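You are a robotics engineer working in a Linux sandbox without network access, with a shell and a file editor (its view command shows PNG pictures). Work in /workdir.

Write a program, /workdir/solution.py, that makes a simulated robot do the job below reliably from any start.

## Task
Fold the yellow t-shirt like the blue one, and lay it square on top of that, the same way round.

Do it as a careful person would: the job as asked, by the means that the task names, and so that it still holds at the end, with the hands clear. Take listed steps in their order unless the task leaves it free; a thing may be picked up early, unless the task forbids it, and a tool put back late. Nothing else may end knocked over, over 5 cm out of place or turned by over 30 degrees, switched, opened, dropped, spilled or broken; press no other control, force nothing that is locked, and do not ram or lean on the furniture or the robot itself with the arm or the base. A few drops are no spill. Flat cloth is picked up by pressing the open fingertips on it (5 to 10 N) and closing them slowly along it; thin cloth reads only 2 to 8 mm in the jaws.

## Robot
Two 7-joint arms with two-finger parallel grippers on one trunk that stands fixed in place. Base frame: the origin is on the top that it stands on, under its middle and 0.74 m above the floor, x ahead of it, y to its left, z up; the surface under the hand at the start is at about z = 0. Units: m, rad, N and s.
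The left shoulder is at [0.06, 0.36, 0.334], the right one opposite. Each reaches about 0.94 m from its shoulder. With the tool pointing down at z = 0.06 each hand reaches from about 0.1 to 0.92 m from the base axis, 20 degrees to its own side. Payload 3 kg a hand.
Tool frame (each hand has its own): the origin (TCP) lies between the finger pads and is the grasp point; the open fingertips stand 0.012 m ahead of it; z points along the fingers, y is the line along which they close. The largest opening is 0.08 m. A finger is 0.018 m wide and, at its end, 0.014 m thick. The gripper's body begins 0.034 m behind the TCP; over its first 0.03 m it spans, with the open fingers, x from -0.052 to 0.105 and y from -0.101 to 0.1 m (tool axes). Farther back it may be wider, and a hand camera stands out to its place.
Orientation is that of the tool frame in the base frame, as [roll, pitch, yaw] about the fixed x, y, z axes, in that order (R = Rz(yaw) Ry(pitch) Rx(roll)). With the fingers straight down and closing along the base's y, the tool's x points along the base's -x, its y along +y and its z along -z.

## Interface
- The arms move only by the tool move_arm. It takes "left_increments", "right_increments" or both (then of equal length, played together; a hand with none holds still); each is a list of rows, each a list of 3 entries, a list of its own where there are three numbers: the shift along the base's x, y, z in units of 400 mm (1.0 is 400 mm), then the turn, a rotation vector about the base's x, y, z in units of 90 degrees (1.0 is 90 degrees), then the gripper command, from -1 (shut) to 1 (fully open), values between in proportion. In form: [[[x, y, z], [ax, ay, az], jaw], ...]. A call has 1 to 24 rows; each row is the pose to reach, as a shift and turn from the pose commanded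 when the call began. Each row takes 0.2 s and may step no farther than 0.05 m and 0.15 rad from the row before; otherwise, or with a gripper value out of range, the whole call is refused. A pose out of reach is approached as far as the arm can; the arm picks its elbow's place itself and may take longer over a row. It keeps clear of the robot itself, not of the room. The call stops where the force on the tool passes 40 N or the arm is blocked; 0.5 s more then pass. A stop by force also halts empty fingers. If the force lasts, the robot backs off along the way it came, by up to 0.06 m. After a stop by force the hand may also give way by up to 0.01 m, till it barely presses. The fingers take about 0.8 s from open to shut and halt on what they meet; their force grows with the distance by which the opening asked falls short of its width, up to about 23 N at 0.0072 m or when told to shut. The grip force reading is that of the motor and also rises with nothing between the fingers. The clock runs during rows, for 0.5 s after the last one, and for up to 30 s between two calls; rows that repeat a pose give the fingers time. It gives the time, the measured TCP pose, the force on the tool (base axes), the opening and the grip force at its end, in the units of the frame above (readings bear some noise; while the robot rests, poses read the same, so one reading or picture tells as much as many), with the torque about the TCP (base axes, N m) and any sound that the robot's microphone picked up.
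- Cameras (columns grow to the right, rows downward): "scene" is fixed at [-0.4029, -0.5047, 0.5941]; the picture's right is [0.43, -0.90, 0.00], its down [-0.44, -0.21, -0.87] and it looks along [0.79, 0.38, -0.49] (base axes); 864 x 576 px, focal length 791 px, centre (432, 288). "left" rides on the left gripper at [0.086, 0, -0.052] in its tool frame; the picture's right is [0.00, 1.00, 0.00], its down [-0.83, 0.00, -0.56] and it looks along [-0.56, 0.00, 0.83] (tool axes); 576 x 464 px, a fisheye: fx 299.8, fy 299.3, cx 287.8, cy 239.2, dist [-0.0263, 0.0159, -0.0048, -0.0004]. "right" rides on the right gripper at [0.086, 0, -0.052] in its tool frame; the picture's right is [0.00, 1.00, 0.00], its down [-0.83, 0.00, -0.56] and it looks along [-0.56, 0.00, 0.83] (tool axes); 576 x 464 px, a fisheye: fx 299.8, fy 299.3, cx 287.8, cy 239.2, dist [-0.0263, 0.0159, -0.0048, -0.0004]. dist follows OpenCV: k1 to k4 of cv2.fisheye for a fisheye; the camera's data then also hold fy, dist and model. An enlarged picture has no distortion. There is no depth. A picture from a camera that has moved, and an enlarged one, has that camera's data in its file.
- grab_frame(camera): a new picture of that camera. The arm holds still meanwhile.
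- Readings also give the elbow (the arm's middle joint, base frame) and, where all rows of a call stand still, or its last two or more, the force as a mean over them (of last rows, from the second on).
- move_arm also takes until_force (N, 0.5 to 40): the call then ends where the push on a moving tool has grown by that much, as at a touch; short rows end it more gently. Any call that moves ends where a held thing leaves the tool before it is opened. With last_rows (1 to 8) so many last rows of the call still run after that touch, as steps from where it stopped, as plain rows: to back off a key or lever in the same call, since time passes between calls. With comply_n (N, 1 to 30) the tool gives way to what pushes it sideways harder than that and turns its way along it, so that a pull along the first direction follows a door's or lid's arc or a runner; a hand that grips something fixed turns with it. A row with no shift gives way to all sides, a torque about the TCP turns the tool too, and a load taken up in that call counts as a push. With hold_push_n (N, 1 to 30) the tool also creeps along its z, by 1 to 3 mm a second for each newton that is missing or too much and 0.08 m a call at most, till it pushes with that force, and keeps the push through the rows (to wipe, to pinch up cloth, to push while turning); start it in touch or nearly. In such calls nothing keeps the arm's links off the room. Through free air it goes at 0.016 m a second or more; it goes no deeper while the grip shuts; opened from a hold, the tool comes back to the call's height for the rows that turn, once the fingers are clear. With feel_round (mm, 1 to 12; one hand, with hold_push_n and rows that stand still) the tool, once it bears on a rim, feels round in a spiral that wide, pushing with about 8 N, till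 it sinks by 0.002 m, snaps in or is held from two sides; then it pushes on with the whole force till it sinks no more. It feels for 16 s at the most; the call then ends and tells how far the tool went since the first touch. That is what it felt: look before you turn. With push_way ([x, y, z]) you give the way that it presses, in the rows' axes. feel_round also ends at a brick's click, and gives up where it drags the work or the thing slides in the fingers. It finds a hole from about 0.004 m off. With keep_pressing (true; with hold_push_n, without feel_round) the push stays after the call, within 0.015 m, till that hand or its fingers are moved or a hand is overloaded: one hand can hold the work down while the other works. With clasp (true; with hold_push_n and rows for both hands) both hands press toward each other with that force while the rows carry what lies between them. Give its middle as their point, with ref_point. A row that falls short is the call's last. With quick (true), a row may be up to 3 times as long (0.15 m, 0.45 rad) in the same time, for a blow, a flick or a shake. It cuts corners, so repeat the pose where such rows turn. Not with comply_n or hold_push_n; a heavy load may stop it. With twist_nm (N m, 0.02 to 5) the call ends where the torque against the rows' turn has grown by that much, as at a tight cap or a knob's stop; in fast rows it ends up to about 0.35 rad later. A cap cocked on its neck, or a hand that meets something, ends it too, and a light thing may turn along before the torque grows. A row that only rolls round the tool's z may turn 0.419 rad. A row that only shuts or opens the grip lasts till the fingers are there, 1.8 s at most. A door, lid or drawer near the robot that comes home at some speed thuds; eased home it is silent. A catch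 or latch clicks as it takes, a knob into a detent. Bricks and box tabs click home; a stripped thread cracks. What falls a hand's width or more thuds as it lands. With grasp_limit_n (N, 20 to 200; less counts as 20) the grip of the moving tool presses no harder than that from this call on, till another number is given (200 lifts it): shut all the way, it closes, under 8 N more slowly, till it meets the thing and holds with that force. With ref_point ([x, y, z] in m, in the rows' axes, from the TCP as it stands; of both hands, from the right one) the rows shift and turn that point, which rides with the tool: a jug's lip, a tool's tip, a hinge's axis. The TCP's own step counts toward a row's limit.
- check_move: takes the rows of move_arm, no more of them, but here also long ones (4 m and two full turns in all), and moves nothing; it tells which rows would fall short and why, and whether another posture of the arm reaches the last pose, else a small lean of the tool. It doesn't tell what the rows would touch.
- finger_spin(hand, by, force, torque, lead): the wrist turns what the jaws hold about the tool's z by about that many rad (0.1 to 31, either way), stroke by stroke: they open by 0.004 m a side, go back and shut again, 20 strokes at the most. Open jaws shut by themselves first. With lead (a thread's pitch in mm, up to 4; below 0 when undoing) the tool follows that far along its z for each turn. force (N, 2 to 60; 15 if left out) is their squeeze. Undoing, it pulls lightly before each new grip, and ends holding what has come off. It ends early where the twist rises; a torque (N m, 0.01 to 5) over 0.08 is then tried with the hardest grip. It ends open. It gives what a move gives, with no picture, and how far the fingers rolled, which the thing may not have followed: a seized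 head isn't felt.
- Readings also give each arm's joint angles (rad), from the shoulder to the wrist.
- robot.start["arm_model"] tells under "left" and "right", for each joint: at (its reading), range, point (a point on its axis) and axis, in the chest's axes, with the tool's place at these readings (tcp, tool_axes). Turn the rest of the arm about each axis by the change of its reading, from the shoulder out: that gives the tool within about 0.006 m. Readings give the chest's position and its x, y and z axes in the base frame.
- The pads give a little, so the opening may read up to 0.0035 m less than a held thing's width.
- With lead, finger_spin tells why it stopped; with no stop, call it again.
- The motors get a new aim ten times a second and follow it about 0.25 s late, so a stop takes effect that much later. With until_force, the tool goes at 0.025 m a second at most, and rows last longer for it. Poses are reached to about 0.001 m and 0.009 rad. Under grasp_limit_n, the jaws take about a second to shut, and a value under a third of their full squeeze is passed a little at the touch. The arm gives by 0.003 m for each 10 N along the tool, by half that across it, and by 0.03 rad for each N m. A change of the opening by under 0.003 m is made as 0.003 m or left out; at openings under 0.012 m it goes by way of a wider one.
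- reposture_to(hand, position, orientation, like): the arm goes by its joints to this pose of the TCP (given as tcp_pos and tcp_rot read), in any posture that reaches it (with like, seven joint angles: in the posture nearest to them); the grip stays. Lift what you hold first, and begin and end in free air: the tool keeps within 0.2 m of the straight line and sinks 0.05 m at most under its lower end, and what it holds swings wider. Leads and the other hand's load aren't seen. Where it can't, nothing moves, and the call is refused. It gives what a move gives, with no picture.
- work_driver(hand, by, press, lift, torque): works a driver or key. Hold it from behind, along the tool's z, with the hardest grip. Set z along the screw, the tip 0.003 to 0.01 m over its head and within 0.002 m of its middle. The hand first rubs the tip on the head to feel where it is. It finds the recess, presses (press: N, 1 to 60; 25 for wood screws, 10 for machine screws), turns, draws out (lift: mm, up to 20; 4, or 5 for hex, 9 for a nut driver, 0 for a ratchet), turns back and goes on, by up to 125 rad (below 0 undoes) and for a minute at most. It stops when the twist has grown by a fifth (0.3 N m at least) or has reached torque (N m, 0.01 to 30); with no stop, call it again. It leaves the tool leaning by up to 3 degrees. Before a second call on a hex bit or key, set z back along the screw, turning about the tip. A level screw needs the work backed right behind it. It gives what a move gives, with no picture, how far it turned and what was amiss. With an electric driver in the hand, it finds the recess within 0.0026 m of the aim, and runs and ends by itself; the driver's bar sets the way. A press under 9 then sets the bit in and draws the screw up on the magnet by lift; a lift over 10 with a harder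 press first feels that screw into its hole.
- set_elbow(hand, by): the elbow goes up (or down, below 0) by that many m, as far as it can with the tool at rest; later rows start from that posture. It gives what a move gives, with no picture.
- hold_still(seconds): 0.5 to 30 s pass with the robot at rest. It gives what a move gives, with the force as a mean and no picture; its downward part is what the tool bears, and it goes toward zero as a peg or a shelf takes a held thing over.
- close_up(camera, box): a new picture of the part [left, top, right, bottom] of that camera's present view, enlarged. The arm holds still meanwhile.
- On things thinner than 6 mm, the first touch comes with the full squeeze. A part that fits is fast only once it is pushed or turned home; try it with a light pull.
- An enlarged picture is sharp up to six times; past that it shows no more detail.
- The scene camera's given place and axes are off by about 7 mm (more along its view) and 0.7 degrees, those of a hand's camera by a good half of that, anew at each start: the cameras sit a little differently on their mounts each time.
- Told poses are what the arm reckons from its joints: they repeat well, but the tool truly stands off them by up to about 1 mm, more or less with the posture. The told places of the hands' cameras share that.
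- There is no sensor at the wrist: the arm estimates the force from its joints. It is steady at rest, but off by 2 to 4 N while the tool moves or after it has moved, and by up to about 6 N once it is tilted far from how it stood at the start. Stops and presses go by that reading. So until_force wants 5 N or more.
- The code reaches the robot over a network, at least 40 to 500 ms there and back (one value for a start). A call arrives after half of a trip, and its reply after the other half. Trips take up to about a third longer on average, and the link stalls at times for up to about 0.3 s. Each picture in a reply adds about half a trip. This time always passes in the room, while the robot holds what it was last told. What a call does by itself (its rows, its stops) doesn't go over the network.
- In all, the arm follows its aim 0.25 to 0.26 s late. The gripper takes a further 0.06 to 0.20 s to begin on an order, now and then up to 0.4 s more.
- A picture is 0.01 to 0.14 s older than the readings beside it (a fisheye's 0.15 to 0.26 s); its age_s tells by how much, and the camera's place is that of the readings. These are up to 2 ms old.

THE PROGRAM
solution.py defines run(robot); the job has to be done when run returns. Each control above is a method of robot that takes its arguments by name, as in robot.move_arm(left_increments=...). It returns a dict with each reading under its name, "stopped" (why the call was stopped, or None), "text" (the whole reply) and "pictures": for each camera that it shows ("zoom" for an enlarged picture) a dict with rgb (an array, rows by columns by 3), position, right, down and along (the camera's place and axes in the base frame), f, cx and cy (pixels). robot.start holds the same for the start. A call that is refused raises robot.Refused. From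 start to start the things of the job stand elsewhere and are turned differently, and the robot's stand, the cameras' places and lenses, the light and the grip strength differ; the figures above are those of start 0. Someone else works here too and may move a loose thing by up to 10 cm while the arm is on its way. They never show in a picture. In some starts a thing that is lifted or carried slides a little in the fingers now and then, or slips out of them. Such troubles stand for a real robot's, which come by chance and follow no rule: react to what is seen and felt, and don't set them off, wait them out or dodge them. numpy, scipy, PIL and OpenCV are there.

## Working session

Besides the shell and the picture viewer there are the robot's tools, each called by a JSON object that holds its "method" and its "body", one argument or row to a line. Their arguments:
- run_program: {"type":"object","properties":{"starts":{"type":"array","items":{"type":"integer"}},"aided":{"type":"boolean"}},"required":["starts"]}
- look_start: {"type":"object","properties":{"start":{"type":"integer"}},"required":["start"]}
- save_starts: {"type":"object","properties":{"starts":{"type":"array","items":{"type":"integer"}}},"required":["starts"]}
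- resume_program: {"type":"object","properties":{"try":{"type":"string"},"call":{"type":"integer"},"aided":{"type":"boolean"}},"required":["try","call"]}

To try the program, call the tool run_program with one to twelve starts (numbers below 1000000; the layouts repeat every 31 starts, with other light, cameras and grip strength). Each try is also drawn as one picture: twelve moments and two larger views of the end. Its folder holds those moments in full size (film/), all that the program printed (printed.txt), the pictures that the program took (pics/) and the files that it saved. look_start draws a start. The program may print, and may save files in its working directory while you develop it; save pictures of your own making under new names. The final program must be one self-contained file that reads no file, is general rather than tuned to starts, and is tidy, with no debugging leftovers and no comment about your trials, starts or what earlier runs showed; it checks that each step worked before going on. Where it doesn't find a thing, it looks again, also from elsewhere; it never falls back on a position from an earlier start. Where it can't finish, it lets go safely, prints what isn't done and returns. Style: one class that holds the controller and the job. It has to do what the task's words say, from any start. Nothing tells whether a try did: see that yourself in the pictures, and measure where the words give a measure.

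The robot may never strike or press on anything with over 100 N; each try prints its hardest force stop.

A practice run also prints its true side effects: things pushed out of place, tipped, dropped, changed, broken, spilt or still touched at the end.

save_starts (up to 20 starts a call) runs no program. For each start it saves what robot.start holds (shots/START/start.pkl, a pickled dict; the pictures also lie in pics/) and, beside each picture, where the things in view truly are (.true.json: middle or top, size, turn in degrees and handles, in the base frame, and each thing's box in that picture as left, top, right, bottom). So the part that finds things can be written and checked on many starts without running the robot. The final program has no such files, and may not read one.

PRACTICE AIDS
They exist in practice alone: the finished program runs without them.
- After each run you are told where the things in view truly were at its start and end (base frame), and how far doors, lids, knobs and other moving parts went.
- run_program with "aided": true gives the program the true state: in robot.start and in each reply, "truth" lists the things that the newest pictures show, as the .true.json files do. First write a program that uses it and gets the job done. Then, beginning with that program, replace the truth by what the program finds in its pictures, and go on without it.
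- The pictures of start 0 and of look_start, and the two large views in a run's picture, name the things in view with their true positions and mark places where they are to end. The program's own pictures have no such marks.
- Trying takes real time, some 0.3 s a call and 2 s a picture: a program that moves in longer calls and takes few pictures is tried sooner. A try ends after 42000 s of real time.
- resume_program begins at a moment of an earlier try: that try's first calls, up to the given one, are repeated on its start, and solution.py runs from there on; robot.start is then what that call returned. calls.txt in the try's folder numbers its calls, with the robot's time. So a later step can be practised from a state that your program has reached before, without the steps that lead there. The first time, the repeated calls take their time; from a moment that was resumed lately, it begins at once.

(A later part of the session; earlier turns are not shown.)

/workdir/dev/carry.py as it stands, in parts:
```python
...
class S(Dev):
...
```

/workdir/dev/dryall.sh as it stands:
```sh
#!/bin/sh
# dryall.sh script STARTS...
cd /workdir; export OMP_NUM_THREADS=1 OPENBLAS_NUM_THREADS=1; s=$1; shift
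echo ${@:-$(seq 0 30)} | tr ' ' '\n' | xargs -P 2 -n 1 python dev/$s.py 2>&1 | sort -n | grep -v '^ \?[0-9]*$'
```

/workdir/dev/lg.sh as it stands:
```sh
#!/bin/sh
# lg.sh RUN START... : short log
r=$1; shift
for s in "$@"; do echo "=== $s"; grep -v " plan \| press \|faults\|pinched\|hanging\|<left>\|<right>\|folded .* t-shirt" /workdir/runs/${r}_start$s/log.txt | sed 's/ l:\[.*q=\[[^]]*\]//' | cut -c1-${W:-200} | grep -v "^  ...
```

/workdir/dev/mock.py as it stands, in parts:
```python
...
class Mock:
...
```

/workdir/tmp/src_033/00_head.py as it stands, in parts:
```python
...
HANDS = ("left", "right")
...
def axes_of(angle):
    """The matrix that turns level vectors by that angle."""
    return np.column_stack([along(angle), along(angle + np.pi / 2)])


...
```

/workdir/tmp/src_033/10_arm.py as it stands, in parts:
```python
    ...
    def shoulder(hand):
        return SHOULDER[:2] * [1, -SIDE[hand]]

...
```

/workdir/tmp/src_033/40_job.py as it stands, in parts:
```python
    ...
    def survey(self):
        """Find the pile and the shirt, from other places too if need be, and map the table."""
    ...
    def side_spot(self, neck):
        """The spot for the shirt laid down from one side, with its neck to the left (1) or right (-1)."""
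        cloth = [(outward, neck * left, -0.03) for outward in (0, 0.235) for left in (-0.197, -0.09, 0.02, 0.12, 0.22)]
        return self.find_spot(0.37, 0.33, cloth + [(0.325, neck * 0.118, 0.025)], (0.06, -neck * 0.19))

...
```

```bash
cd /workdir && cat dev/turns.py; python dev/turns.py 2>&1 | tail -60 | cut -c1-220
```

```text
import re,glob,numpy as np
num=lambda s:np.array(s.replace(',',' ').split(),float)
for f in sorted(glob.glob('runs/0[23][0-9]_start*/log.txt')):
    if int(f[5:8])<24: continue
    L=open(f).read().splitlines(); cur=None; out=[]
    for l in L:
        if re.search(r' grips$',l) or ' slanting ' in l: cur=dict(kind='S' if 'slanting' in l else 'T',stop=0,press='')
        if cur is None: continue
        if 'passed its limit' in l: cur['stop']=1
        if ' press ' in l: cur['press']=l.split('press ')[1]
        if ' pinched ' in l: cur['w']=[round(float(w)*1000,1) for w in re.findall(r'w=([\d.]+)',l)]
        if ' lie shape' in l and 'w' in cur:
            s=num(re.search(r'shape=\[([^]]*)\]',l)[1]); e=float(re.search(r'error=([\d.]+)',l)[1])
            print(f[5:17].ljust(13),cur['kind'],'STOP' if cur['stop'] else '    ',cur['w'],cur['press'].ljust(34),s[:6],e,l.split('front=')[1],'BAD' if min(s[4:6])<.405 and cur['kind']=='T' else ''); cur=None
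025_start5/l  S      [4.3, 4.6] z=[13.3 14.2] push=[0.  4.4]       [0.075 0.155 0.148 0.112 0.403 0.428] 0.004 0.338 
025_start5/l  T      [4.1, 3.5] z=[14.9 14.6] push=[4.7 4.7]       [0.091 0.089 0.162 0.153 0.422 0.439] 0.003 0.733 
025_start5/l  T      [4.6, 4.2] z=[14.7 14. ] push=[ 5.6 10.2]     [0.089 0.11  0.152 0.125 0.426 0.439] 0.002 0.247 
025_start8/l  S      [4.4, 4.7] z=[13.1 15.4] push=[0.8 5.8]       [0.082 0.179 0.14  0.104 0.421 0.428] 0.004 0.262 
025_start8/l  T      [4.4, 4.0] z=[15.3 14.7] push=[4.6 5.1]       [0.086 0.078 0.161 0.155 0.424 0.44 ] 0.003 0.854 
025_start8/l  T      [3.6, 4.2] z=[15.3 14.5] push=[4.8 8.3]       [0.086 0.102 0.151 0.129 0.431 0.441] 0.003 0.319 
028_start11/  S      [4.2, 4.9] z=[14.9 15.3] push=[5.8 1.1]       [0.08  0.154 0.148 0.112 0.412 0.439] 0.004 0.746 
028_start11/  T      [3.8, 4.6] z=[14.8 14.4] push=[5.2 9.4]       [0.091 0.067 0.162 0.181 0.433 0.43 ] 0.003 0.128 
028_start12/  S STOP [4.3, 5.1] z=[15.1 13.6] push=[2.5 4.6]       [0.094 0.155 0.154 0.113 0.408 0.439] 0.004 0.883 
028_start12/  T      [4.3, 3.9] z=[14.7 14.6] push=[7.2 4.3]       [0.088 0.079 0.155 0.176 0.43  0.437] 0.003 0.113 
028_start13/  S      [3.1, 3.5] z=[15.1 15.3] push=[5.  6.7]       [0.078 0.14  0.159 0.147 0.399 0.411] 0.004 0.387 
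028_start13/  T      [3.1, 3.1] z=[14.9 14.6] push=[6.6 4.6]       [0.049 0.097 0.137 0.144 0.418 0.425] 0.007 0.28 
028_start13/  T      [3.9, 3.5] z=[14.1 15. ] push=[11.8  6.9]     [0.121 0.033 0.157 0.189 0.43  0.369] 0.006 0.398 BAD
028_start13/  T      [3.9, 3.1] z=[14.8 14.2] push=[5.9 5.1]       [0.063 0.091 0.127 0.152 0.427 0.418] 0.006 0.723 
028_start13/  T      [3.1, 3.5] z=[14.5 14.9] push=[5.5 6.4]       [0.096 0.056 0.137 0.196 0.431 0.384] 0.005 0.207 BAD
028_start13/  T      [3.1, 3.5] z=[14.7 14.8] push=[5.4 6.9]       [0.102 0.06  0.131 0.181 0.426 0.383] 0.005 0.853 BAD
028_start22/  S      [3.5, 3.9] z=[12.9 14.8] push=[0.2 4.7]       [0.084 0.151 0.153 0.127 0.409 0.434] 0.004 0.3 
028_start22/  T      [4.3, 4.3] z=[15.3 14.7] push=[4.3 5.5]       [0.085 0.075 0.158 0.165 0.429 0.436] 0.002 0.731 
028_start22/  T      [3.9, 3.5] z=[15.3 14.5] push=[4.8 4.9]       [0.088 0.102 0.15  0.134 0.43  0.435] 0.002 0.311 
028_start5/l  S STOP [5.2, 3.4] z=[13.  14.3] push=[ 0.  11.8]     [ 0.017  0.103  0.161 -0.019  0.435  0.334] 0.03 0.288 
028_start8/l  S      [3.4, 4.6] z=[13.7 14.7] push=[-1.3  6.9]     [0.083 0.157 0.152 0.119 0.416 0.435] 0.004 0.32 
028_start8/l  T      [4.0, 4.2] z=[14.9 14.8] push=[7.  4.3]       [0.086 0.093 0.16  0.152 0.425 0.443] 0.003 0.785 
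028_start8/l  T      [4.2, 4.2] z=[15.1 14.8] push=[4.9 4.2]       [0.092 0.107 0.154 0.127 0.43  0.442] 0.002 0.31 
032_start31/  S      [4.7, 5.0] z=[15.2 14. ] push=[4.8 0.9]       [0.089 0.137 0.147 0.114 0.401 0.429] 0.004 1.0 
032_start31/  T      [4.3, 4.3] z=[14.8 14.9] push=[8.  4.9]       [0.088 0.069 0.156 0.179 0.426 0.426] 0.002 0.209 
032_start42/  S      [4.2, 3.8] z=[16.  14.1] push=[4.6 3. ]       [0.092 0.159 0.142 0.129 0.414 0.42 ] 0.003 0.259 
032_start42/  T      [4.6, 4.2] z=[14.7 14.7] push=[6.  5.2]       [0.091 0.088 0.16  0.154 0.426 0.428] 0.004 0.816 
032_start42/  T      [3.8, 4.2] z=[15.5 14.7] push=[4.2 4.4]       [0.093 0.091 0.158 0.156 0.426 0.429] 0.003 0.256 
032_start43/  S      [4.3, 3.0] z=[14.7 14.7] push=[5.5 1.6]       [0.085 0.13  0.148 0.111 0.391 0.35 ] 0.009 0.232 
032_start43/  T      [4.0, 5.9] z=[14.8 17.1] push=[5.5 7.3]       [0.089 0.058 0.161 0.158 0.359 0.403] 0.007 0.57 BAD
032_start43/  T      [4.3, 4.3] z=[14.8 15.6] push=[6.9 5.4]       [0.097 0.098 0.157 0.149 0.425 0.428] 0.003 0.199 
032_start45/  S      [2.9, 2.9] z=[14.5 14. ] push=[6.6 6. ]       [ 0.024  0.088  0.151 -0.011  0.434  0.344] 0.028 0.227 
032_start45/  S      [4.6, 4.6] z=[14.4 14.2] push=[6.3 4.5]       [0.094 0.143 0.154 0.112 0.396 0.434] 0.004 0.232 
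032_start50/  S      [4.0, 4.3] z=[14.8 15. ] push=[5.7 5.1]       [0.08  0.111 0.15  0.085 0.382 0.404] 0.007 0.237 
032_start50/  T STOP [3.6, 4.3] z=[15.7 17.1] push=[2.2 1.6]       [0.098 0.06  0.163 0.146 0.426 0.434] 0.003 0.62 
032_start50/  T      [3.6, 3.6] z=[14.7 14.9] push=[4.6 6.2]       [0.096 0.107 0.154 0.138 0.423 0.443] 0.003 0.176 
033_start33/  S      [4.0, 4.3] z=[18.3 13.6] push=[9.2 0.6]       [0.125 0.082 0.172 0.069 0.393 0.386] 0.015 0.158 
033_start33/  T STOP [2.0, 3.3] z=[18.5 15. ] push=[2.5 6.8]       [0.102 0.059 0.142 0.181 0.439 0.41 ] 0.008 0.196 
033_start33/  T      [4.0, 4.3] z=[14.8 15. ] push=[4.7 6. ]       [0.102 0.023 0.172 0.155 0.444 0.408] 0.011 0.242 
033_start33/  T      [4.0, 3.0] z=[14.8 14.6] push=[7.8 4.2]       [0.027 0.157 0.131 0.15  0.423 0.413] 0.01 0.357 
033_start40/  S      [3.5, 3.5] z=[12.8 14.7] push=[-0.2  4.7]     [0.084 0.15  0.142 0.096 0.405 0.428] 0.004 0.271 
033_start40/  T      [3.8, 3.8] z=[14.9 14.8] push=[6.6 4.6]       [0.08  0.076 0.16  0.155 0.423 0.434] 0.003 0.805 
033_start40/  T STOP [3.2, 4.2] z=[14.9 14.4] push=[7.2 7.2]       [0.087 0.094 0.149 0.136 0.424 0.43 ] 0.002 0.251 
033_start47/  S      [5.2, 5.1] z=[13.9 14.6] push=[4.4 5.3]       [0.085 0.179 0.153 0.119 0.411 0.433] 0.004 0.21 
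033_start47/  T      [4.0, 3.7] z=[15.2 14.5] push=[4.2 7.4]       [0.079 0.07  0.16  0.158 0.426 0.439] 0.003 0.5 
033_start55/  S STOP [4.3, 4.3] z=[13.2 15.6] push=[0.1 1. ]       [0.081 0.18  0.144 0.1   0.402 0.433] 0.006 0.243 
033_start55/  T      [4.0, 4.3] z=[15.1 14.9] push=[6.2 4.5]       [0.089 0.066 0.161 0.163 0.426 0.435] 0.003 0.619 
033_start55/  T STOP [4.0, 5.0] z=[15.6 15.7] push=[ 0.3 -0.8]     [0.08  0.111 0.148 0.115 0.424 0.437] 0.003 0.255 
033_start56/  S      [4.4, 4.0] z=[14.  15.1] push=[4.2 4.5]       [0.087 0.155 0.157 0.116 0.4   0.426] 0.004 0.365 
033_start56/  T STOP [2.0, 4.4] z=[15.4 14.8] push=[ 4.7 10.5]     [0.08  0.102 0.157 0.173 0.427 0.394] 0.005 0.798 BAD
033_start56/  T      [4.0, 4.0] z=[15.1 14.9] push=[5.2 5.5]       [0.096 0.024 0.127 0.146 0.438 0.396] 0.005 0.268 BAD
033_start56/  T      [4.0, 3.6] z=[15.3 15. ] push=[5.7 4.8]       [0.072 0.035 0.143 0.198 0.427 0.373] 0.007 0.616 BAD
033_start56/  T      [4.0, 4.4] z=[15.4 15.4] push=[5.1 5.9]       [0.085 0.041 0.126 0.19  0.444 0.371] 0.006 0.369 BAD
033_start56/  T      [4.4, 4.4] z=[15.3 15.1] push=[6.3 5.3]       [0.092 0.025 0.138 0.207 0.43  0.37 ] 0.005 0.636 BAD
033_start60/  S      [2.9, 3.8] z=[12.7 14.9] push=[1. 7.]         [0.086 0.131 0.157 0.137 0.421 0.428] 0.003 0.94 
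033_start60/  T STOP [2.4, 4.2] z=[15.2 15.7] push=[ 2.  -0.8]     [0.078 0.113 0.146 0.185 0.436 0.384] 0.005 0.411 BAD
033_start60/  T      [4.0, 4.2] z=[15.3 15.1] push=[4.9 4.4]       [ 0.087 -0.006  0.134  0.196  0.436  0.373] 0.007 0.76 BAD
033_start60/  T      [3.0, 4.5] z=[15.3 15.1] push=[5.3 6.2]       [0.091 0.044 0.138 0.157 0.437 0.381] 0.005 0.277 BAD
033_start60/  T STOP [3.8, 3.0] z=[16.  14.7] push=[0.4 2. ]       [0.084 0.004 0.134 0.204 0.437 0.361] 0.007 0.749 BAD
033_start60/  T      [3.2, 4.5] z=[15.2 14.9] push=[ 5.1 11.7]     [0.085 0.045 0.132 0.157 0.446 0.378] 0.005 0.412 BAD
```

```bash
cd /workdir && cat dev/mock.py dev/dryearly.py dev/stage.py
```

```text
"""offline stand-in for the robot: kinematics only"""
import sys, pickle; sys.path.insert(0,'/workdir/dev')
import numpy as np, kin
from scipy.spatial.transform import Rotation as Rot
class Mock:
    class Refused(Exception): pass
    def __init__(s, start):
        s.n = start
        s.start = pickle.load(open(f'/workdir/shots/{start}/start.pkl','rb'))
        s.q = {h: np.array(s.start[h+'_joint angles'])[None] for h in ('left','right')}; s.t = 0; s.hist=[]
    def reply(s):
        r = dict(stopped=None, time=s.t, text='')
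        for h, sd in (('left',1),('right',-1)):
            _,_,t,R = kin.fk(s.q[h], sd)
            r[h+'_tcp_pos']=t[0].tolist(); r[h+'_tcp_rot']=Rot.from_matrix(R[0]).as_euler('xyz').tolist(); r[h+'_joint angles']=s.q[h][0].tolist()
            r[h+'_width']=0.006; r[h+'_ft_force']=[0,0,max(0,(0.018-t[0][2])*3000)]; r[h+'_grip_force']=20
        return r
    def move_arm(s, **kw):
        for h, sd in (('left',1),('right',-1)):
            rows = kw.get(h+'_increments')
            if not rows: continue
            _,_,t,R = kin.fk(s.q[h], sd); last=(np.zeros(3),Rot.identity())
            for sh, tu, j in rows:
                sh=np.array(sh)*.4; tu=Rot.from_rotvec(np.array(tu)*np.pi/2)
                assert np.linalg.norm(sh-last[0])<=(.15 if kw.get('quick') else .05) and (tu*last[1].inv()).magnitude()<=(.45 if kw.get('quick') else .15), 'step'
                last=(sh,tu)
                p=t[0]+sh
                if kw.get('until_force'): p[2]=max(p[2],0.014)
                s.q[h]=kin.ik(s.q[h],sd,p,tu.as_matrix()@R[0])
            n=len(rows)
        s.t += .2*n+.7
        return s.reply()
    def reposture_to(s, hand, position, orientation, like):
        s.q[hand]=kin.ik(np.array(like,float), 1 if hand=='left' else -1, np.array(position), Rot.from_euler('xyz',orientation).as_matrix(), it=20); s.t+=2
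        return s.reply()
    def hold_still(s, seconds): s.t+=seconds; return s.reply()
    def grab_frame(s, camera):
        import glob, vis
        p = vis.load(f'/workdir/surv/{s.n}/{camera}.png')
        return dict(pictures={camera: p}, time=s.t, truth=s.truth)
    def close_up(s, camera, box):
        r = s.grab_frame(camera); r['pictures']['zoom'] = r['pictures'][camera]; return r
    truth = [dict(name='yellow', own_corners=[[.25,-.6,0],[.48,-.55,0],[.48,-.2,0],[.1,-.3,0]], neck=[.3,-.18,0], top_z=0.01)]
"""kinematic dry run of the early stages with synthetic masks"""
import sys, os, time; sys.path[:0]=['/workdir/dev','/workdir']
import numpy as np, cv2
import solution as so; from mock import Mock
from solution import *
def poly(c):
    m=np.zeros(MAP.shape[:2],np.uint8); cv2.fillPoly(m,[np.round(((np.array(c)-MAP[0,0])/CELL)[:,::-1]).astype(np.int32)],1); return m>0
class S(Dev):
    mask=None
    def shot(s,*a,**k): pass
    def look(s,height=0):
        if s.mask is None:
            s.park(); pictures={h:s.photo(h) for h in HANDS}
            m=s.yellow(np.where(MAP[..., 1:] > 0, *(s.top_view(pictures[h], 0.01) for h in HANDS)))
        else: m=s.mask
        s.park(MAP[m].mean(0)); s.shirt_at=MAP[m].mean(0); s.view=None; return None,m
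    def hang_length(s,hand):
        s.nh=getattr(s,'nh',0)+1; s.fake=poly(s.free_spot()+np.array([[-.03,-.05*SIDE[hand]],[.03,0],[.05,.2*SIDE[hand]],[-.05,.2*SIDE[hand]]]))
        return [.33,.45,.47][min(s.nh-1,2)]
    def yellow(s,im):
        f=getattr(s,'fake',None); s.fake=None
        return f if f is not None else super().yellow(im)
    def stretch(s,limit):
        try: super().stretch(limit)
        except Trouble: pass
        return s.span
    def plan(s,*a,**k):
        s.cost,r=super().plan(*a,**k); return s.cost,r
    def clear(s,options,*a,**k):
        s.seen=[]
        try: r=super().clear(options,*a,**k)
        except NoWay: s.noway+=1; raise
        c,w=min(q for q in s.seen if q[1]<.02); s.worst=max(s.worst,w); s.top=max(getattr(s,'top',0),c); return r
    def trace(s,*w,**k):
        if w[0]=='plan': s.seen.append((k['cost'],k['worst']))
        k.pop('view',None); super().trace(*w,**k)
    def lay(s,spot,span,depth):
        s.spot=spot; super().lay(spot,span,depth)
for n in map(int,sys.argv[1:]):
    d=f'/workdir/tmp/dry_start{n}'; os.makedirs(d,exist_ok=True); os.chdir(d)
    if os.path.exists('log.txt'): os.remove('log.txt')
    x=S(Mock(n)); x.view=None; line=f'{n:2d}'
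    def step(name,f):
        global line
        x.noway=x.worst=x.top=0; t=time.time()
        try: f(); ok=''
        except Trouble as e: ok=' FAIL '+str(e)
        line+=f" | {name} cost {x.top:.1f} worst {x.worst*1e3:.0f} noway {x.noway} {time.time()-t:.0f}s{ok}"
        x.opening={h:.04 for h in HANDS}; x.read(x.robot.reply())
        return not ok
    x.span=.48
    if step('shake',x.shake_out):
      mid,ang=x.spot
      for side in (1,-1):
        c=np.array([(LENGTH,ARMPIT[1]), *x.far_sleeve(ARMPIT[1],0,1), SHOULDER_SEAM*[1,-1], (.12,-.21)])
        fr=axes_of(ang-side*(np.pi/2+.85)).T*[[1],[side]]
        c=c@fr; c+=mid-(c[0]+c[-1])/2
        x.mask=poly(c)&(MAP[...,0]<x.table[0]+.015); x.span=.37; x.shirt_at=mid
        calls=[]
        def hoh(hand,from_corner): calls.append(1); raise Trouble('(flip)')
        x.hand_over_hand=hoh
        x.survey=lambda: x.park()
        x.fit_slanting=lambda m,f=S.fit_slanting: f(x,m)._replace(error=0.005)
        step(f'open{side}',x.open_out)
    print(line,flush=True)
import sys; sys.path[:0]=['/workdir/dev','/workdir']
from carry import *
for n in map(int,sys.argv[1:]):
    x=S(Mock(n)); x.survey()
    print(n,np.hstack(x.pile).round(3).tolist(),x.walls,[(np.round(np.r_[s.middle - e.middle, s.heading - e.heading, e.heading - x.pile.heading, s.cost], 2).tolist(), h[0]) for s, h, e in x.staging(0.07,0.18)[:3]])
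```

```bash
cd /workdir && cat dev/carry.py | head -60; cat > dev/spots.py <<'E'
import sys; sys.path[:0]=['/workdir/dev','/workdir']
from carry import *
for n in map(int,sys.argv[1:]):
    x=S(Mock(n)); x.survey(); out=f'{n} far {x.table[0]:.2f} R {x.table[1]:.2f} L {x.table[2]:.2f} pile {np.hstack(x.pile)[:3].round(2).tolist()}'
    sp={k:x.side_spot(k) for k in (1,-1)}
    for neck in (1,-1):
        s=sp[neck]
        if s.cost>sp[-neck].cost+0.02: continue
        nh,hh=HANDS[::neck]
        P=lambda o,l:s.middle+axes_of(s.heading)@[o,neck*l]
        r=lambda h,p:np.linalg.norm(p-x.shoulder(h))
        out+=f' | neck {neck} at {s.middle.round(2).tolist()} {s.heading:.2f} cost {s.cost:.3f} rS {r(nh,P(.195,.182)):.3f} rH {r(hh,P(.195,-.182)):.3f} half near {r(nh,P(.04,-.19)):.2f}/{r(hh,P(.04,-.19)):.2f} far {r(nh,P(.165,-.19)):.2f}/{r(hh,P(.165,-.19)):.2f}'
    print(out)
E
dev/dryall.sh spots; grep -h "pinched" runs/033_start40/log.txt | cut -c1-250
```

```text
"""dry run of the carry alone, with details"""
import sys, os, time; sys.path[:0]=['/workdir/dev','/workdir']
import numpy as np, cv2
import solution as so; from mock import Mock
from solution import *
np.set_printoptions(precision=2,suppress=True,linewidth=220)
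def poly(c):
    m=np.zeros(MAP.shape[:2],np.uint8); cv2.fillPoly(m,[np.round(((np.array(c)-MAP[0,0])/CELL)[:,::-1]).astype(np.int32)],1); return m>0
class Stop(Exception): pass
class S(Dev):
    def shot(s,*a,**k): pass
    def look(s,height=0):
        s.park(MAP[s.mask].mean(0)); s.shirt_at=MAP[s.mask].mean(0); s.view=None; return None,s.mask
    def trace(s,*w,**k):
        if w[0]=='plan' and hasattr(s,'seen'): s.seen.append((round(float(k['cost']),1),round(float(k['worst']),3)))
        if w[0]=='carry': s.seen=[]
        if w[0]=='  faults' and os.environ.get('F') and hasattr(s,'seen'): print(w[1])
    def approach(s,*a,**k):
        s.route=super().approach(*a,**k); raise Stop
def one(n):
    x=S(Mock(n)); x.survey(); t=time.time()
    neck=int(os.environ.get('NECK',0)) or min((1,-1),key=lambda k:x.side_spot(k).cost)
    mid,ang,_=x.side_spot(neck); x.collar=ang+neck*np.pi/2
    x.shirt_at=np.array([mid[0]+0.095,neck*0.1]); x.mask=poly(x.rim_of(Box(x.shirt_at,x.collar,.207,.172)))
    try: x.stack()
    except Stop: pass
    except NoWay: print(n,neck,'NOWAY',x.seen); return
    r=x.route; dev={}
    for h,p in r.items():
        arm=p[2,3]; nominal=np.unwrap(np.arctan2(*(r['left'][2:,:2]-r['right'][2:,:2]).T[::-1])); yaw=p[2:,3]-nominal; yaw=(yaw+np.pi/2)%np.pi-np.pi/2
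        dev[h]=f"{h[0]} pick {p[2,4]:+.2f} yaw {np.abs(yaw).max():.2f} tilt {p[2:,4].min():+.2f}..{p[2:,4].max():+.2f} roll {np.abs(p[2:,5]).max():.2f}"
    print(n,neck,x.pile.middle,*dev.values(),x.seen,f'{time.time()-t:.0f}s',flush=True)
    if os.environ.get('V'):
        chains={h:np.vstack([x.pose[h],p]) for h,p in r.items()}; k=len(chains['left'])-1
        q={h:x.foresee(h,x.spread(c,np.full(k,8))[None])[0][0,7::8] for h,c in chains.items()}
        for i in range(k): print(i,*(f"{r[h][i,:6]} {q[h][i].round(1)}" for h in HANDS))
if __name__=='__main__':
    for n in map(int,sys.argv[1:]): one(n)
0 far 0.65 R -0.93 L 0.48 pile [0.22, -0.6, 0.08] | neck 1 at [0.26, 0.02] -0.00 cost 0.006 rS 0.425 rH 0.442 half near 0.58/0.31 far 0.64/0.41 | neck -1 at [0.26, -0.05] -0.00 cost 0.002 rS 0.415 rH 0.456 half near 0.55/0.33 far 0.62/0.43
1 far 0.52 R -0.83 L 0.56 pile [0.27, 0.13, -3.0] | neck -1 at [0.23, -0.35] -0.05 cost 0.017 rS 0.399 rH 0.655 half near 0.30/0.57 far 0.39/0.63
2 far 0.51 R -0.73 L 0.68 pile [0.3, 0.3, 2.61] | neck 1 at [0.22, -0.02] 0.10 cost 0.044 rS 0.381 rH 0.413 half near 0.61/0.27 far 0.65/0.38 | neck -1 at [0.22, -0.36] -0.05 cost 0.026 rS 0.395 rH 0.658 half near 0.28/0.57 far 0.38/0.63
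3 far 0.51 R -0.83 L 0.57 pile [0.33, 0.11, 3.07] | neck -1 at [0.22, -0.36] -0.05 cost 0.022 rS 0.395 rH 0.658 half near 0.28/0.57 far 0.38/0.63
4 far 0.51 R -0.72 L 0.67 pile [0.3, 0.24, -2.76] | neck -1 at [0.22, -0.36] -0.05 cost 0.022 rS 0.395 rH 0.658 half near 0.28/0.57 far 0.38/0.63
5 far 0.51 R -0.73 L 0.68 pile [0.31, 0.24, 2.99] | neck -1 at [0.22, -0.36] -0.05 cost 0.024 rS 0.395 rH 0.658 half near 0.28/0.57 far 0.38/0.63
6 far 0.66 R -0.62 L 0.78 pile [0.21, -0.15, 0.61] | neck 1 at [0.26, 0.34] -0.05 cost -0.006 rS 0.432 rH 0.638 half near 0.31/0.56 far 0.42/0.62
7 far 0.51 R -0.72 L 0.67 pile [0.33, 0.24, -3.05] | neck -1 at [0.22, -0.36] -0.05 cost 0.026 rS 0.395 rH 0.658 half near 0.28/0.57 far 0.38/0.63
8 far 0.51 R -0.83 L 0.58 pile [0.26, 0.11, -2.91] | neck -1 at [0.22, -0.36] -0.05 cost 0.024 rS 0.395 rH 0.658 half near 0.28/0.57 far 0.38/0.63
9 far 0.51 R -0.73 L 0.67 pile [0.36, 0.29, -3.0] | neck -1 at [0.21, -0.37] -0.05 cost 0.027 rS 0.392 rH 0.661 half near 0.27/0.58 far 0.37/0.64
10 far 0.66 R -0.93 L 0.48 pile [0.16, -0.59, 0.03] | neck 1 at [0.27, 0.02] -0.00 cost 0.002 rS 0.435 rH 0.451 half near 0.59/0.31 far 0.65/0.42 | neck -1 at [0.27, -0.06] -0.00 cost -0.000 rS 0.422 rH 0.470 half near 0.55/0.34 far 0.62/0.44
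11 far 0.65 R -0.91 L 0.49 pile [0.3, -0.46, -0.54] | neck 1 at [0.26, 0.03] -0.00 cost 0.004 rS 0.422 rH 0.446 half near 0.57/0.31 far 0.64/0.42 | neck -1 at [0.26, -0.05] -0.00 cost 0.002 rS 0.415 rH 0.456 half near 0.55/0.33 far 0.62/0.43
12 far 0.66 R -0.92 L 0.48 pile [0.32, -0.51, 0.55] | neck 1 at [0.27, 0.02] -0.00 cost -0.002 rS 0.435 rH 0.451 half near 0.59/0.31 far 0.65/0.42 | neck -1 at [0.27, -0.06] -0.00 cost -0.004 rS 0.422 rH 0.470 half near 0.55/0.34 far 0.62/0.44
13 far 0.66 R -0.72 L 0.67 pile [0.3, -0.22, -0.13] | neck 1 at [0.24, 0.28] -0.25 cost 0.003 rS 0.417 rH 0.527 half near 0.32/0.48 far 0.42/0.51
14 far 0.66 R -0.62 L 0.78 pile [0.28, -0.24, 0.16] | neck 1 at [0.26, 0.33] -0.05 cost -0.006 rS 0.428 rH 0.630 half near 0.32/0.55 far 0.42/0.61
15 far 0.52 R -0.74 L 0.66 pile [0.29, 0.21, 2.81] | neck -1 at [0.22, -0.36] -0.05 cost 0.021 rS 0.395 rH 0.658 half near 0.28/0.57 far 0.38/0.63
16 far 0.51 R -0.73 L 0.67 pile [0.32, 0.32, -3.14] | neck -1 at [0.22, -0.36] -0.05 cost 0.026 rS 0.395 rH 0.658 half near 0.28/0.57 far 0.38/0.63
17 far 0.51 R -0.73 L 0.66 pile [0.31, 0.31, -2.95] | neck -1 at [0.22, -0.36] -0.05 cost 0.024 rS 0.395 rH 0.658 half near 0.28/0.57 far 0.38/0.63
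18 far 0.51 R -0.82 L 0.57 pile [0.34, 0.23, -3.01] | neck -1 at [0.22, -0.36] -0.05 cost 0.021 rS 0.395 rH 0.658 half near 0.28/0.57 far 0.38/0.63
19 far 0.60 R -0.57 L 0.83 pile [0.19, -0.15, 0.45] | neck 1 at [0.21, 0.36] -0.00 cost 0.025 rS 0.390 rH 0.639 half near 0.27/0.56 far 0.37/0.62
20 far 0.66 R -0.82 L 0.58 pile [0.26, -0.5, 0.31] | neck 1 at [0.27, 0.06] -0.00 cost -0.000 rS 0.422 rH 0.470 half near 0.55/0.34 far 0.62/0.44 | neck -1 at [0.27, -0.06] -0.00 cost -0.000 rS 0.422 rH 0.470 half near 0.55/0.34 far 0.62/0.44
21 far 0.51 R -0.83 L 0.57 pile [0.21, 0.16, 3.08] | neck -1 at [0.22, -0.36] -0.05 cost 0.022 rS 0.395 rH 0.658 half near 0.28/0.57 far 0.38/0.63
22 far 0.51 R -0.83 L 0.58 pile [0.28, 0.23, 3.04] | neck -1 at [0.22, -0.36] -0.05 cost 0.026 rS 0.395 rH 0.658 half near 0.28/0.57 far 0.38/0.63
23 far 0.51 R -0.83 L 0.57 pile [0.24, 0.17, 2.7] | neck -1 at [0.22, -0.36] -0.05 cost 0.024 rS 0.395 rH 0.658 half near 0.28/0.57 far 0.38/0.63
24 far 0.52 R -0.73 L 0.67 pile [0.3, 0.18, -2.59] | neck -1 at [0.22, -0.36] -0.05 cost 0.021 rS 0.395 rH 0.658 half near 0.28/0.57 far 0.38/0.63
25 far 0.47 R -0.87 L 0.53 pile [0.22, 0.17, 2.61] | neck -1 at [0.18, -0.39] -0.05 cost 0.059 rS 0.377 rH 0.663 half near 0.23/0.59 far 0.33/0.64
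26 far 0.66 R -0.71 L 0.68 pile [0.32, -0.33, 0.3] | neck 1 at [0.26, 0.05] -0.00 cost 0.002 rS 0.415 rH 0.456 half near 0.55/0.33 far 0.62/0.43 | neck -1 at [0.25, 0.0] -0.15 cost 0.020 rS 0.386 rH 0.460 half near 0.60/0.31 far 0.65/0.43
27 far 0.51 R -0.83 L 0.57 pile [0.28, 0.18, 3.09] | neck -1 at [0.22, -0.36] -0.05 cost 0.024 rS 0.395 rH 0.658 half near 0.28/0.57 far 0.38/0.63
28 far 0.66 R -0.91 L 0.48 pile [0.29, -0.54, -0.23] | neck 1 at [0.27, 0.02] -0.00 cost 0.006 rS 0.435 rH 0.451 half near 0.59/0.31 far 0.65/0.42 | neck -1 at [0.26, -0.05] -0.00 cost 0.002 rS 0.415 rH 0.456 half near 0.55/0.33 far 0.62/0.43
29 far 0.51 R -0.82 L 0.57 pile [0.23, 0.07, 2.59] | neck -1 at [0.22, -0.36] -0.05 cost 0.022 rS 0.395 rH 0.658 half near 0.28/0.57 far 0.38/0.63
30 far 0.51 R -0.73 L 0.67 pile [0.35, 0.3, -2.96] | neck -1 at [0.22, -0.36] -0.05 cost 0.022 rS 0.395 rH 0.658 half near 0.28/0.57 far 0.38/0.63
  25.1   164 pinched l:[ 0.282 -0.19   0.018 -1.06  -0.002 -0.   ] F[-0.7, 2.1, 1.8] w=0.0062 q=[1.0, 0.7, 0.2, 2.0, -0.3, 0.5, 0.3] r:[ 0.361 -0.102  0.519  0.006  0.351  0.002] F[0.1, 0.9, -1.8] w=0.08 q=[0.0, -0.4, 0.5, 1.9, 0.3, 1.9, 0.5]
  49.9   461 pinched l:[ 0.409  0.25   0.17  -1.06   0.002  0.   ] F[-0.1, 0.3, -2.0] w=0.0062 q=[0.4, -0.2, -0.2, 2.8, -0.1, 0.6, -0.7] r:[ 0.405  0.022  0.015  1.573 -0.002 -0.008] F[-0.6, -1.1, 5.6] w=0.0043 q=[0.6, 0.5, 0.2, 2.3, -0.3, 0.3, -0.5]
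  68.6   664 pinched l:[ 0.437  0.014  0.016 -1.432 -0.004  0.002] F[-1.5, 1.5, 3.7] w=0.0045 q=[0.7, 0.5, 0.1, 2.3, -0.1, 0.3, -0.6] r:[ 0.41  -0.25   0.29   1.573 -0.002  0.002] F[-2.3, 0.4, -1.7] w=0.004 q=[0.3, -0.5, -0.0, 2.7, 0.0, 1.0, -1.3]
 118.3   902 pinched l:[ 0.19  -0.099  0.013 -0.995  0.    -0.002] F[-0.8, 2.0, 0.4] w=0.0035 q=[1.1, 0.5, 0.2, 2.4, -0.3, 0.2, 0.5] r:[ 0.484 -0.304  0.015  2.646  0.    -0.004] F[-1.3, -0.6, 5.6] w=0.0035 q=[0.1, 0.4, 0.0, 2.6, -0.0, 0.1, -2.5]
 160.0  1097 pinched l:[ 0.377 -0.201  0.015 -1.624 -0.008  0.004] F[2.0, -0.1, 6.1] w=0.0038 q=[0.8, 0.8, 0.3, 1.8, -0.4, 0.6, -0.3] r:[ 0.396 -0.559  0.015  1.419  0.    -0.002] F[-1.1, 0.7, 7.5] w=0.0038 q=[-0.4, 0.4, -0.1, 2.7, 0.3, 0.1, -2.2]
 200.0  1282 pinched l:[ 0.402 -0.176  0.015 -1.553 -0.005  0.002] F[1.2, 1.4, 1.0] w=0.0032 q=[0.7, 0.8, 0.3, 1.8, -0.4, 0.6, -0.3] r:[ 0.4   -0.54   0.015  1.54   0.    -0.002] F[-1.3, 1.9, 3.3] w=0.0042 q=[-0.4, 0.4, -0.0, 2.7, 0.3, 0.1, -2.2]
 234.9  1417 pinched l:[ 0.447 -0.188  0.015 -1.607 -0.005  0.004] F[0.4, 0.8, 3.3] w=0.0027 q=[0.7, 0.9, 0.3, 1.7, -0.4, 0.7, -0.4] r:[ 0.472 -0.507  0.015 -1.606 -0.003  0.001] F[1.0, 0.2, 6.0] w=0.0045 q=[-0.6, 0.4, 0.2, 2.5, -0.5, 0.2, 1.6]
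 262.8  1531 pinched l:[ 0.257 -0.182  0.018 -0.121 -0.134 -0.105] F[-2.1, 1.9, 0.7] w=0.0029 q=[0.8, 0.7, 0.4, 2.1, -0.9, 0.4, 1.8] r:[ 0.39  -0.197  0.019 -0.358  0.592 -0.112] F[-1.2, 0.9, -0.2] w=0.0032 q=[-0.5, 0.6, 0.7, 2.4, -0.2, 0.8, 0.8]
 332.4  1818 pinched l:[ 0.415 -0.021  0.019  0.075  0.7   -0.111] F[-0.9, 4.9, 1.6] w=0.0078 q=[0.7, 0.7, 0.0, 1.9, 0.6, 1.1, 0.3] r:[ 0.285  0.001  0.02   0.063 -0.166 -0.105] F[0.1, 1.5, 5.8] w=0.0061 q=[0.6, 0.4, 0.3, 2.5, -1.0, 0.4, 1.8]
```

```bash
cd /workdir && cat dev/crop.py; ls runs/033_start55 runs/033_start55/pics | grep -v json | tr '\n' ' '; W=200 dev/lg.sh 033 55 | tail -22
```

```text
"""crop.py out cols 'run_start:index,index' ... : rectified crops of zoom pictures around the yellow shirt"""
import sys; sys.path[:0]=['/workdir/dev','/workdir']
import numpy as np, cv2, glob, vis, os
from solution import *
x=ShirtFolder.__new__(ShirtFolder); ims=[]; cols=int(sys.argv[2]); R=float(os.environ.get('R',.16)); N=int(os.environ.get('N',400))
for a in sys.argv[3:]:
    r,ks=a.split(':'); z=sorted(glob.glob(f"/workdir/runs/{r.replace('_','_start')}/pics/*zoom.png"))
    for k in map(int,ks.split(',')):
        p=vis.load(z[k]); m=x.yellow(x.top_view(p,.03)); c=MAP[m].mean(0) if m.any() else np.array([.3,0])
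        g=np.stack(np.meshgrid(c[0]+np.linspace(R,-R,N),c[1]+np.linspace(R,-R,N),indexing='ij'),2)
        im=np.ascontiguousarray(x.sample(p,np.dstack([g,np.full(g.shape[:2],0.03)]))[...,::-1])
        cv2.putText(im,f'{r} {os.path.basename(z[k])[:3]}',(4,16),0,.55,(255,0,255),1); ims.append(im)
ims+=[ims[0]*0]*(-len(ims)%cols)
cv2.imwrite(sys.argv[1],np.vstack([np.hstack(ims[i:i+cols]) for i in range(0,len(ims),cols)]))
runs/033_start55: calls.txt film film.png log.txt pics printed.txt solution.py v01_tip.png v02_tip.png v03_tip.png v04_tip.png v05_slanting.png v06_lie.png v07_grips.png v08_lie.png v09_grips.png v10_lie.png v11_fold.png v12_strip.png v13_half.png v14_hem.png v15_hem.png v16_packet.png v17_carry.png v18_square.png v19_pull.png v20_square.png v21_packet.png v22_tip.png  runs/033_start55/pics: 000_left.png 000_right.png 000_scene.png 002_left.png 003_right.png 006_right.png 007_zoom.png 015_right.png 017_right.png 029_left.png 032_left.png 044_right.png 047_right.png 059_left.png 062_left.png 081_left.png 082_right.png 083_right.png 084_zoom.png 104_right.png 105_zoom.png 120_right.png 121_zoom.png 137_right.png 138_zoom.png 147_right.png 148_zoom.png 158_left.png 159_right.png 164_left.png 165_right.png 168_left.png 169_zoom.png 171_right.png 172_zoom.png 183_left.png 184_right.png 185_scene.png 190_left.png 191_right.png 192_scene.png 198_left.png 199_zoom.png 210_left.png 211_zoom.png 212_left.png 213_zoom.png 216_left.png 217_right.png 220_left.png 221_zoom.png 228_left.png 230_left.png 240_left.png 241_right.png  251.3  1802 state span=0.394
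 263.1  1856 lie shape=[0.08  0.111 0.148 0.115 0.424 0.437 0.052 0.911] error=0.003 front=0.255
 289.4  1930 strip box=[ 0.296 -0.386 -1.66   0.418  0.161] over=0.012
 289.4  1930 past past=0.006
 289.4  1930 half landing=[ 0.273 -0.589] radius=0.194
 314.6  2021 hem shift=[-0.004  0.007] spans=[0.122 0.124]
 314.6  2023 hem shift=[-0.007  0.012] spans=[0.129 0.124]
 328.7  2078 survey table=[ 0.504 -0.736  0.67 ] walls=[-0.221  1.    -0.756  0.69 ] pile=[ 0.294  0.184 -2.592  0.216  0.18 ] shirt=[ 0.31  -0.128]
 334.6  2084 packet box=[ 0.31  -0.129 -1.673  0.21   0.17 ] over=0.006 fill=1.016
 334.6  2084 carry hang=0.184 gaps=[0.036 0.04 ] options=[([0.0, 0.0, 0.0, 0.0, 0.02], 'left'), ([0.0, 0.0, 0.0, 0.0, 0.02], 'right'), ([0.0, 0.0, 0.0, -0.06, 0.04], 'left')]
 382.3  2349 folding lead=right drawn=[0. 0.] pile=[ 0.294  0.183 -2.589  0.217  0.179] end=[-1.023 -0.075 -0.403  2.108 -0.064  0.342]
 390.4  2425 <scene> cross 0.004 [[0.21, 0.096, 0.075], [0.148, 0.209, 0.09], [0.176, 0.152, 0.145], [0.135, 0.165, 0.165]] neck [0.17, 0.11, 0.092] open 0.09 top 0.298 rect [[0.259, 0.079], [0.165, 0
 390.4  2425 state film
 403.5  2555 state film
 415.5  2584 square miss=0.028 shift=[0.007 0.016] turn=0.126
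 415.5  2584 pull
 442.8  2686 square miss=0.023 shift=[-0.001  0.   ] turn=0.017
 442.8  2688 packet box=[ 0.299  0.185 -2.596  0.206  0.204] over=0.017 fill=0.978
 442.8  2688 state TROUBLE check the shirt is not folded neatly
 447.5  2691 survey table=[ 0.506 -0.736  0.672] walls=[-0.219  1.    -0.756  0.692] pile=[ 0.294  0.183 -2.589  0.217  0.179] shirt=[0.294 0.167]
 468.5  2822 state length=0.352
 487.4  3003 enough
```

```bash
cd /workdir && N=380 R=0.17 python dev/crop.py tmp/a.png 3 033_55:-5,-4,-3 033_40:-3,-2 033_47:-3 && python - <<'E'
import cv2,numpy as np
a=cv2.imread('tmp/a.png')
r=[cv2.resize(cv2.imread(f'runs/033_start55/pics/{n}.png'),(380,306)) for n in ('183_left','184_right','185_scene')]
cv2.imwrite('tmp/a.png',np.vstack([a,np.hstack(r)]))
E
```

```text
(no output)
```

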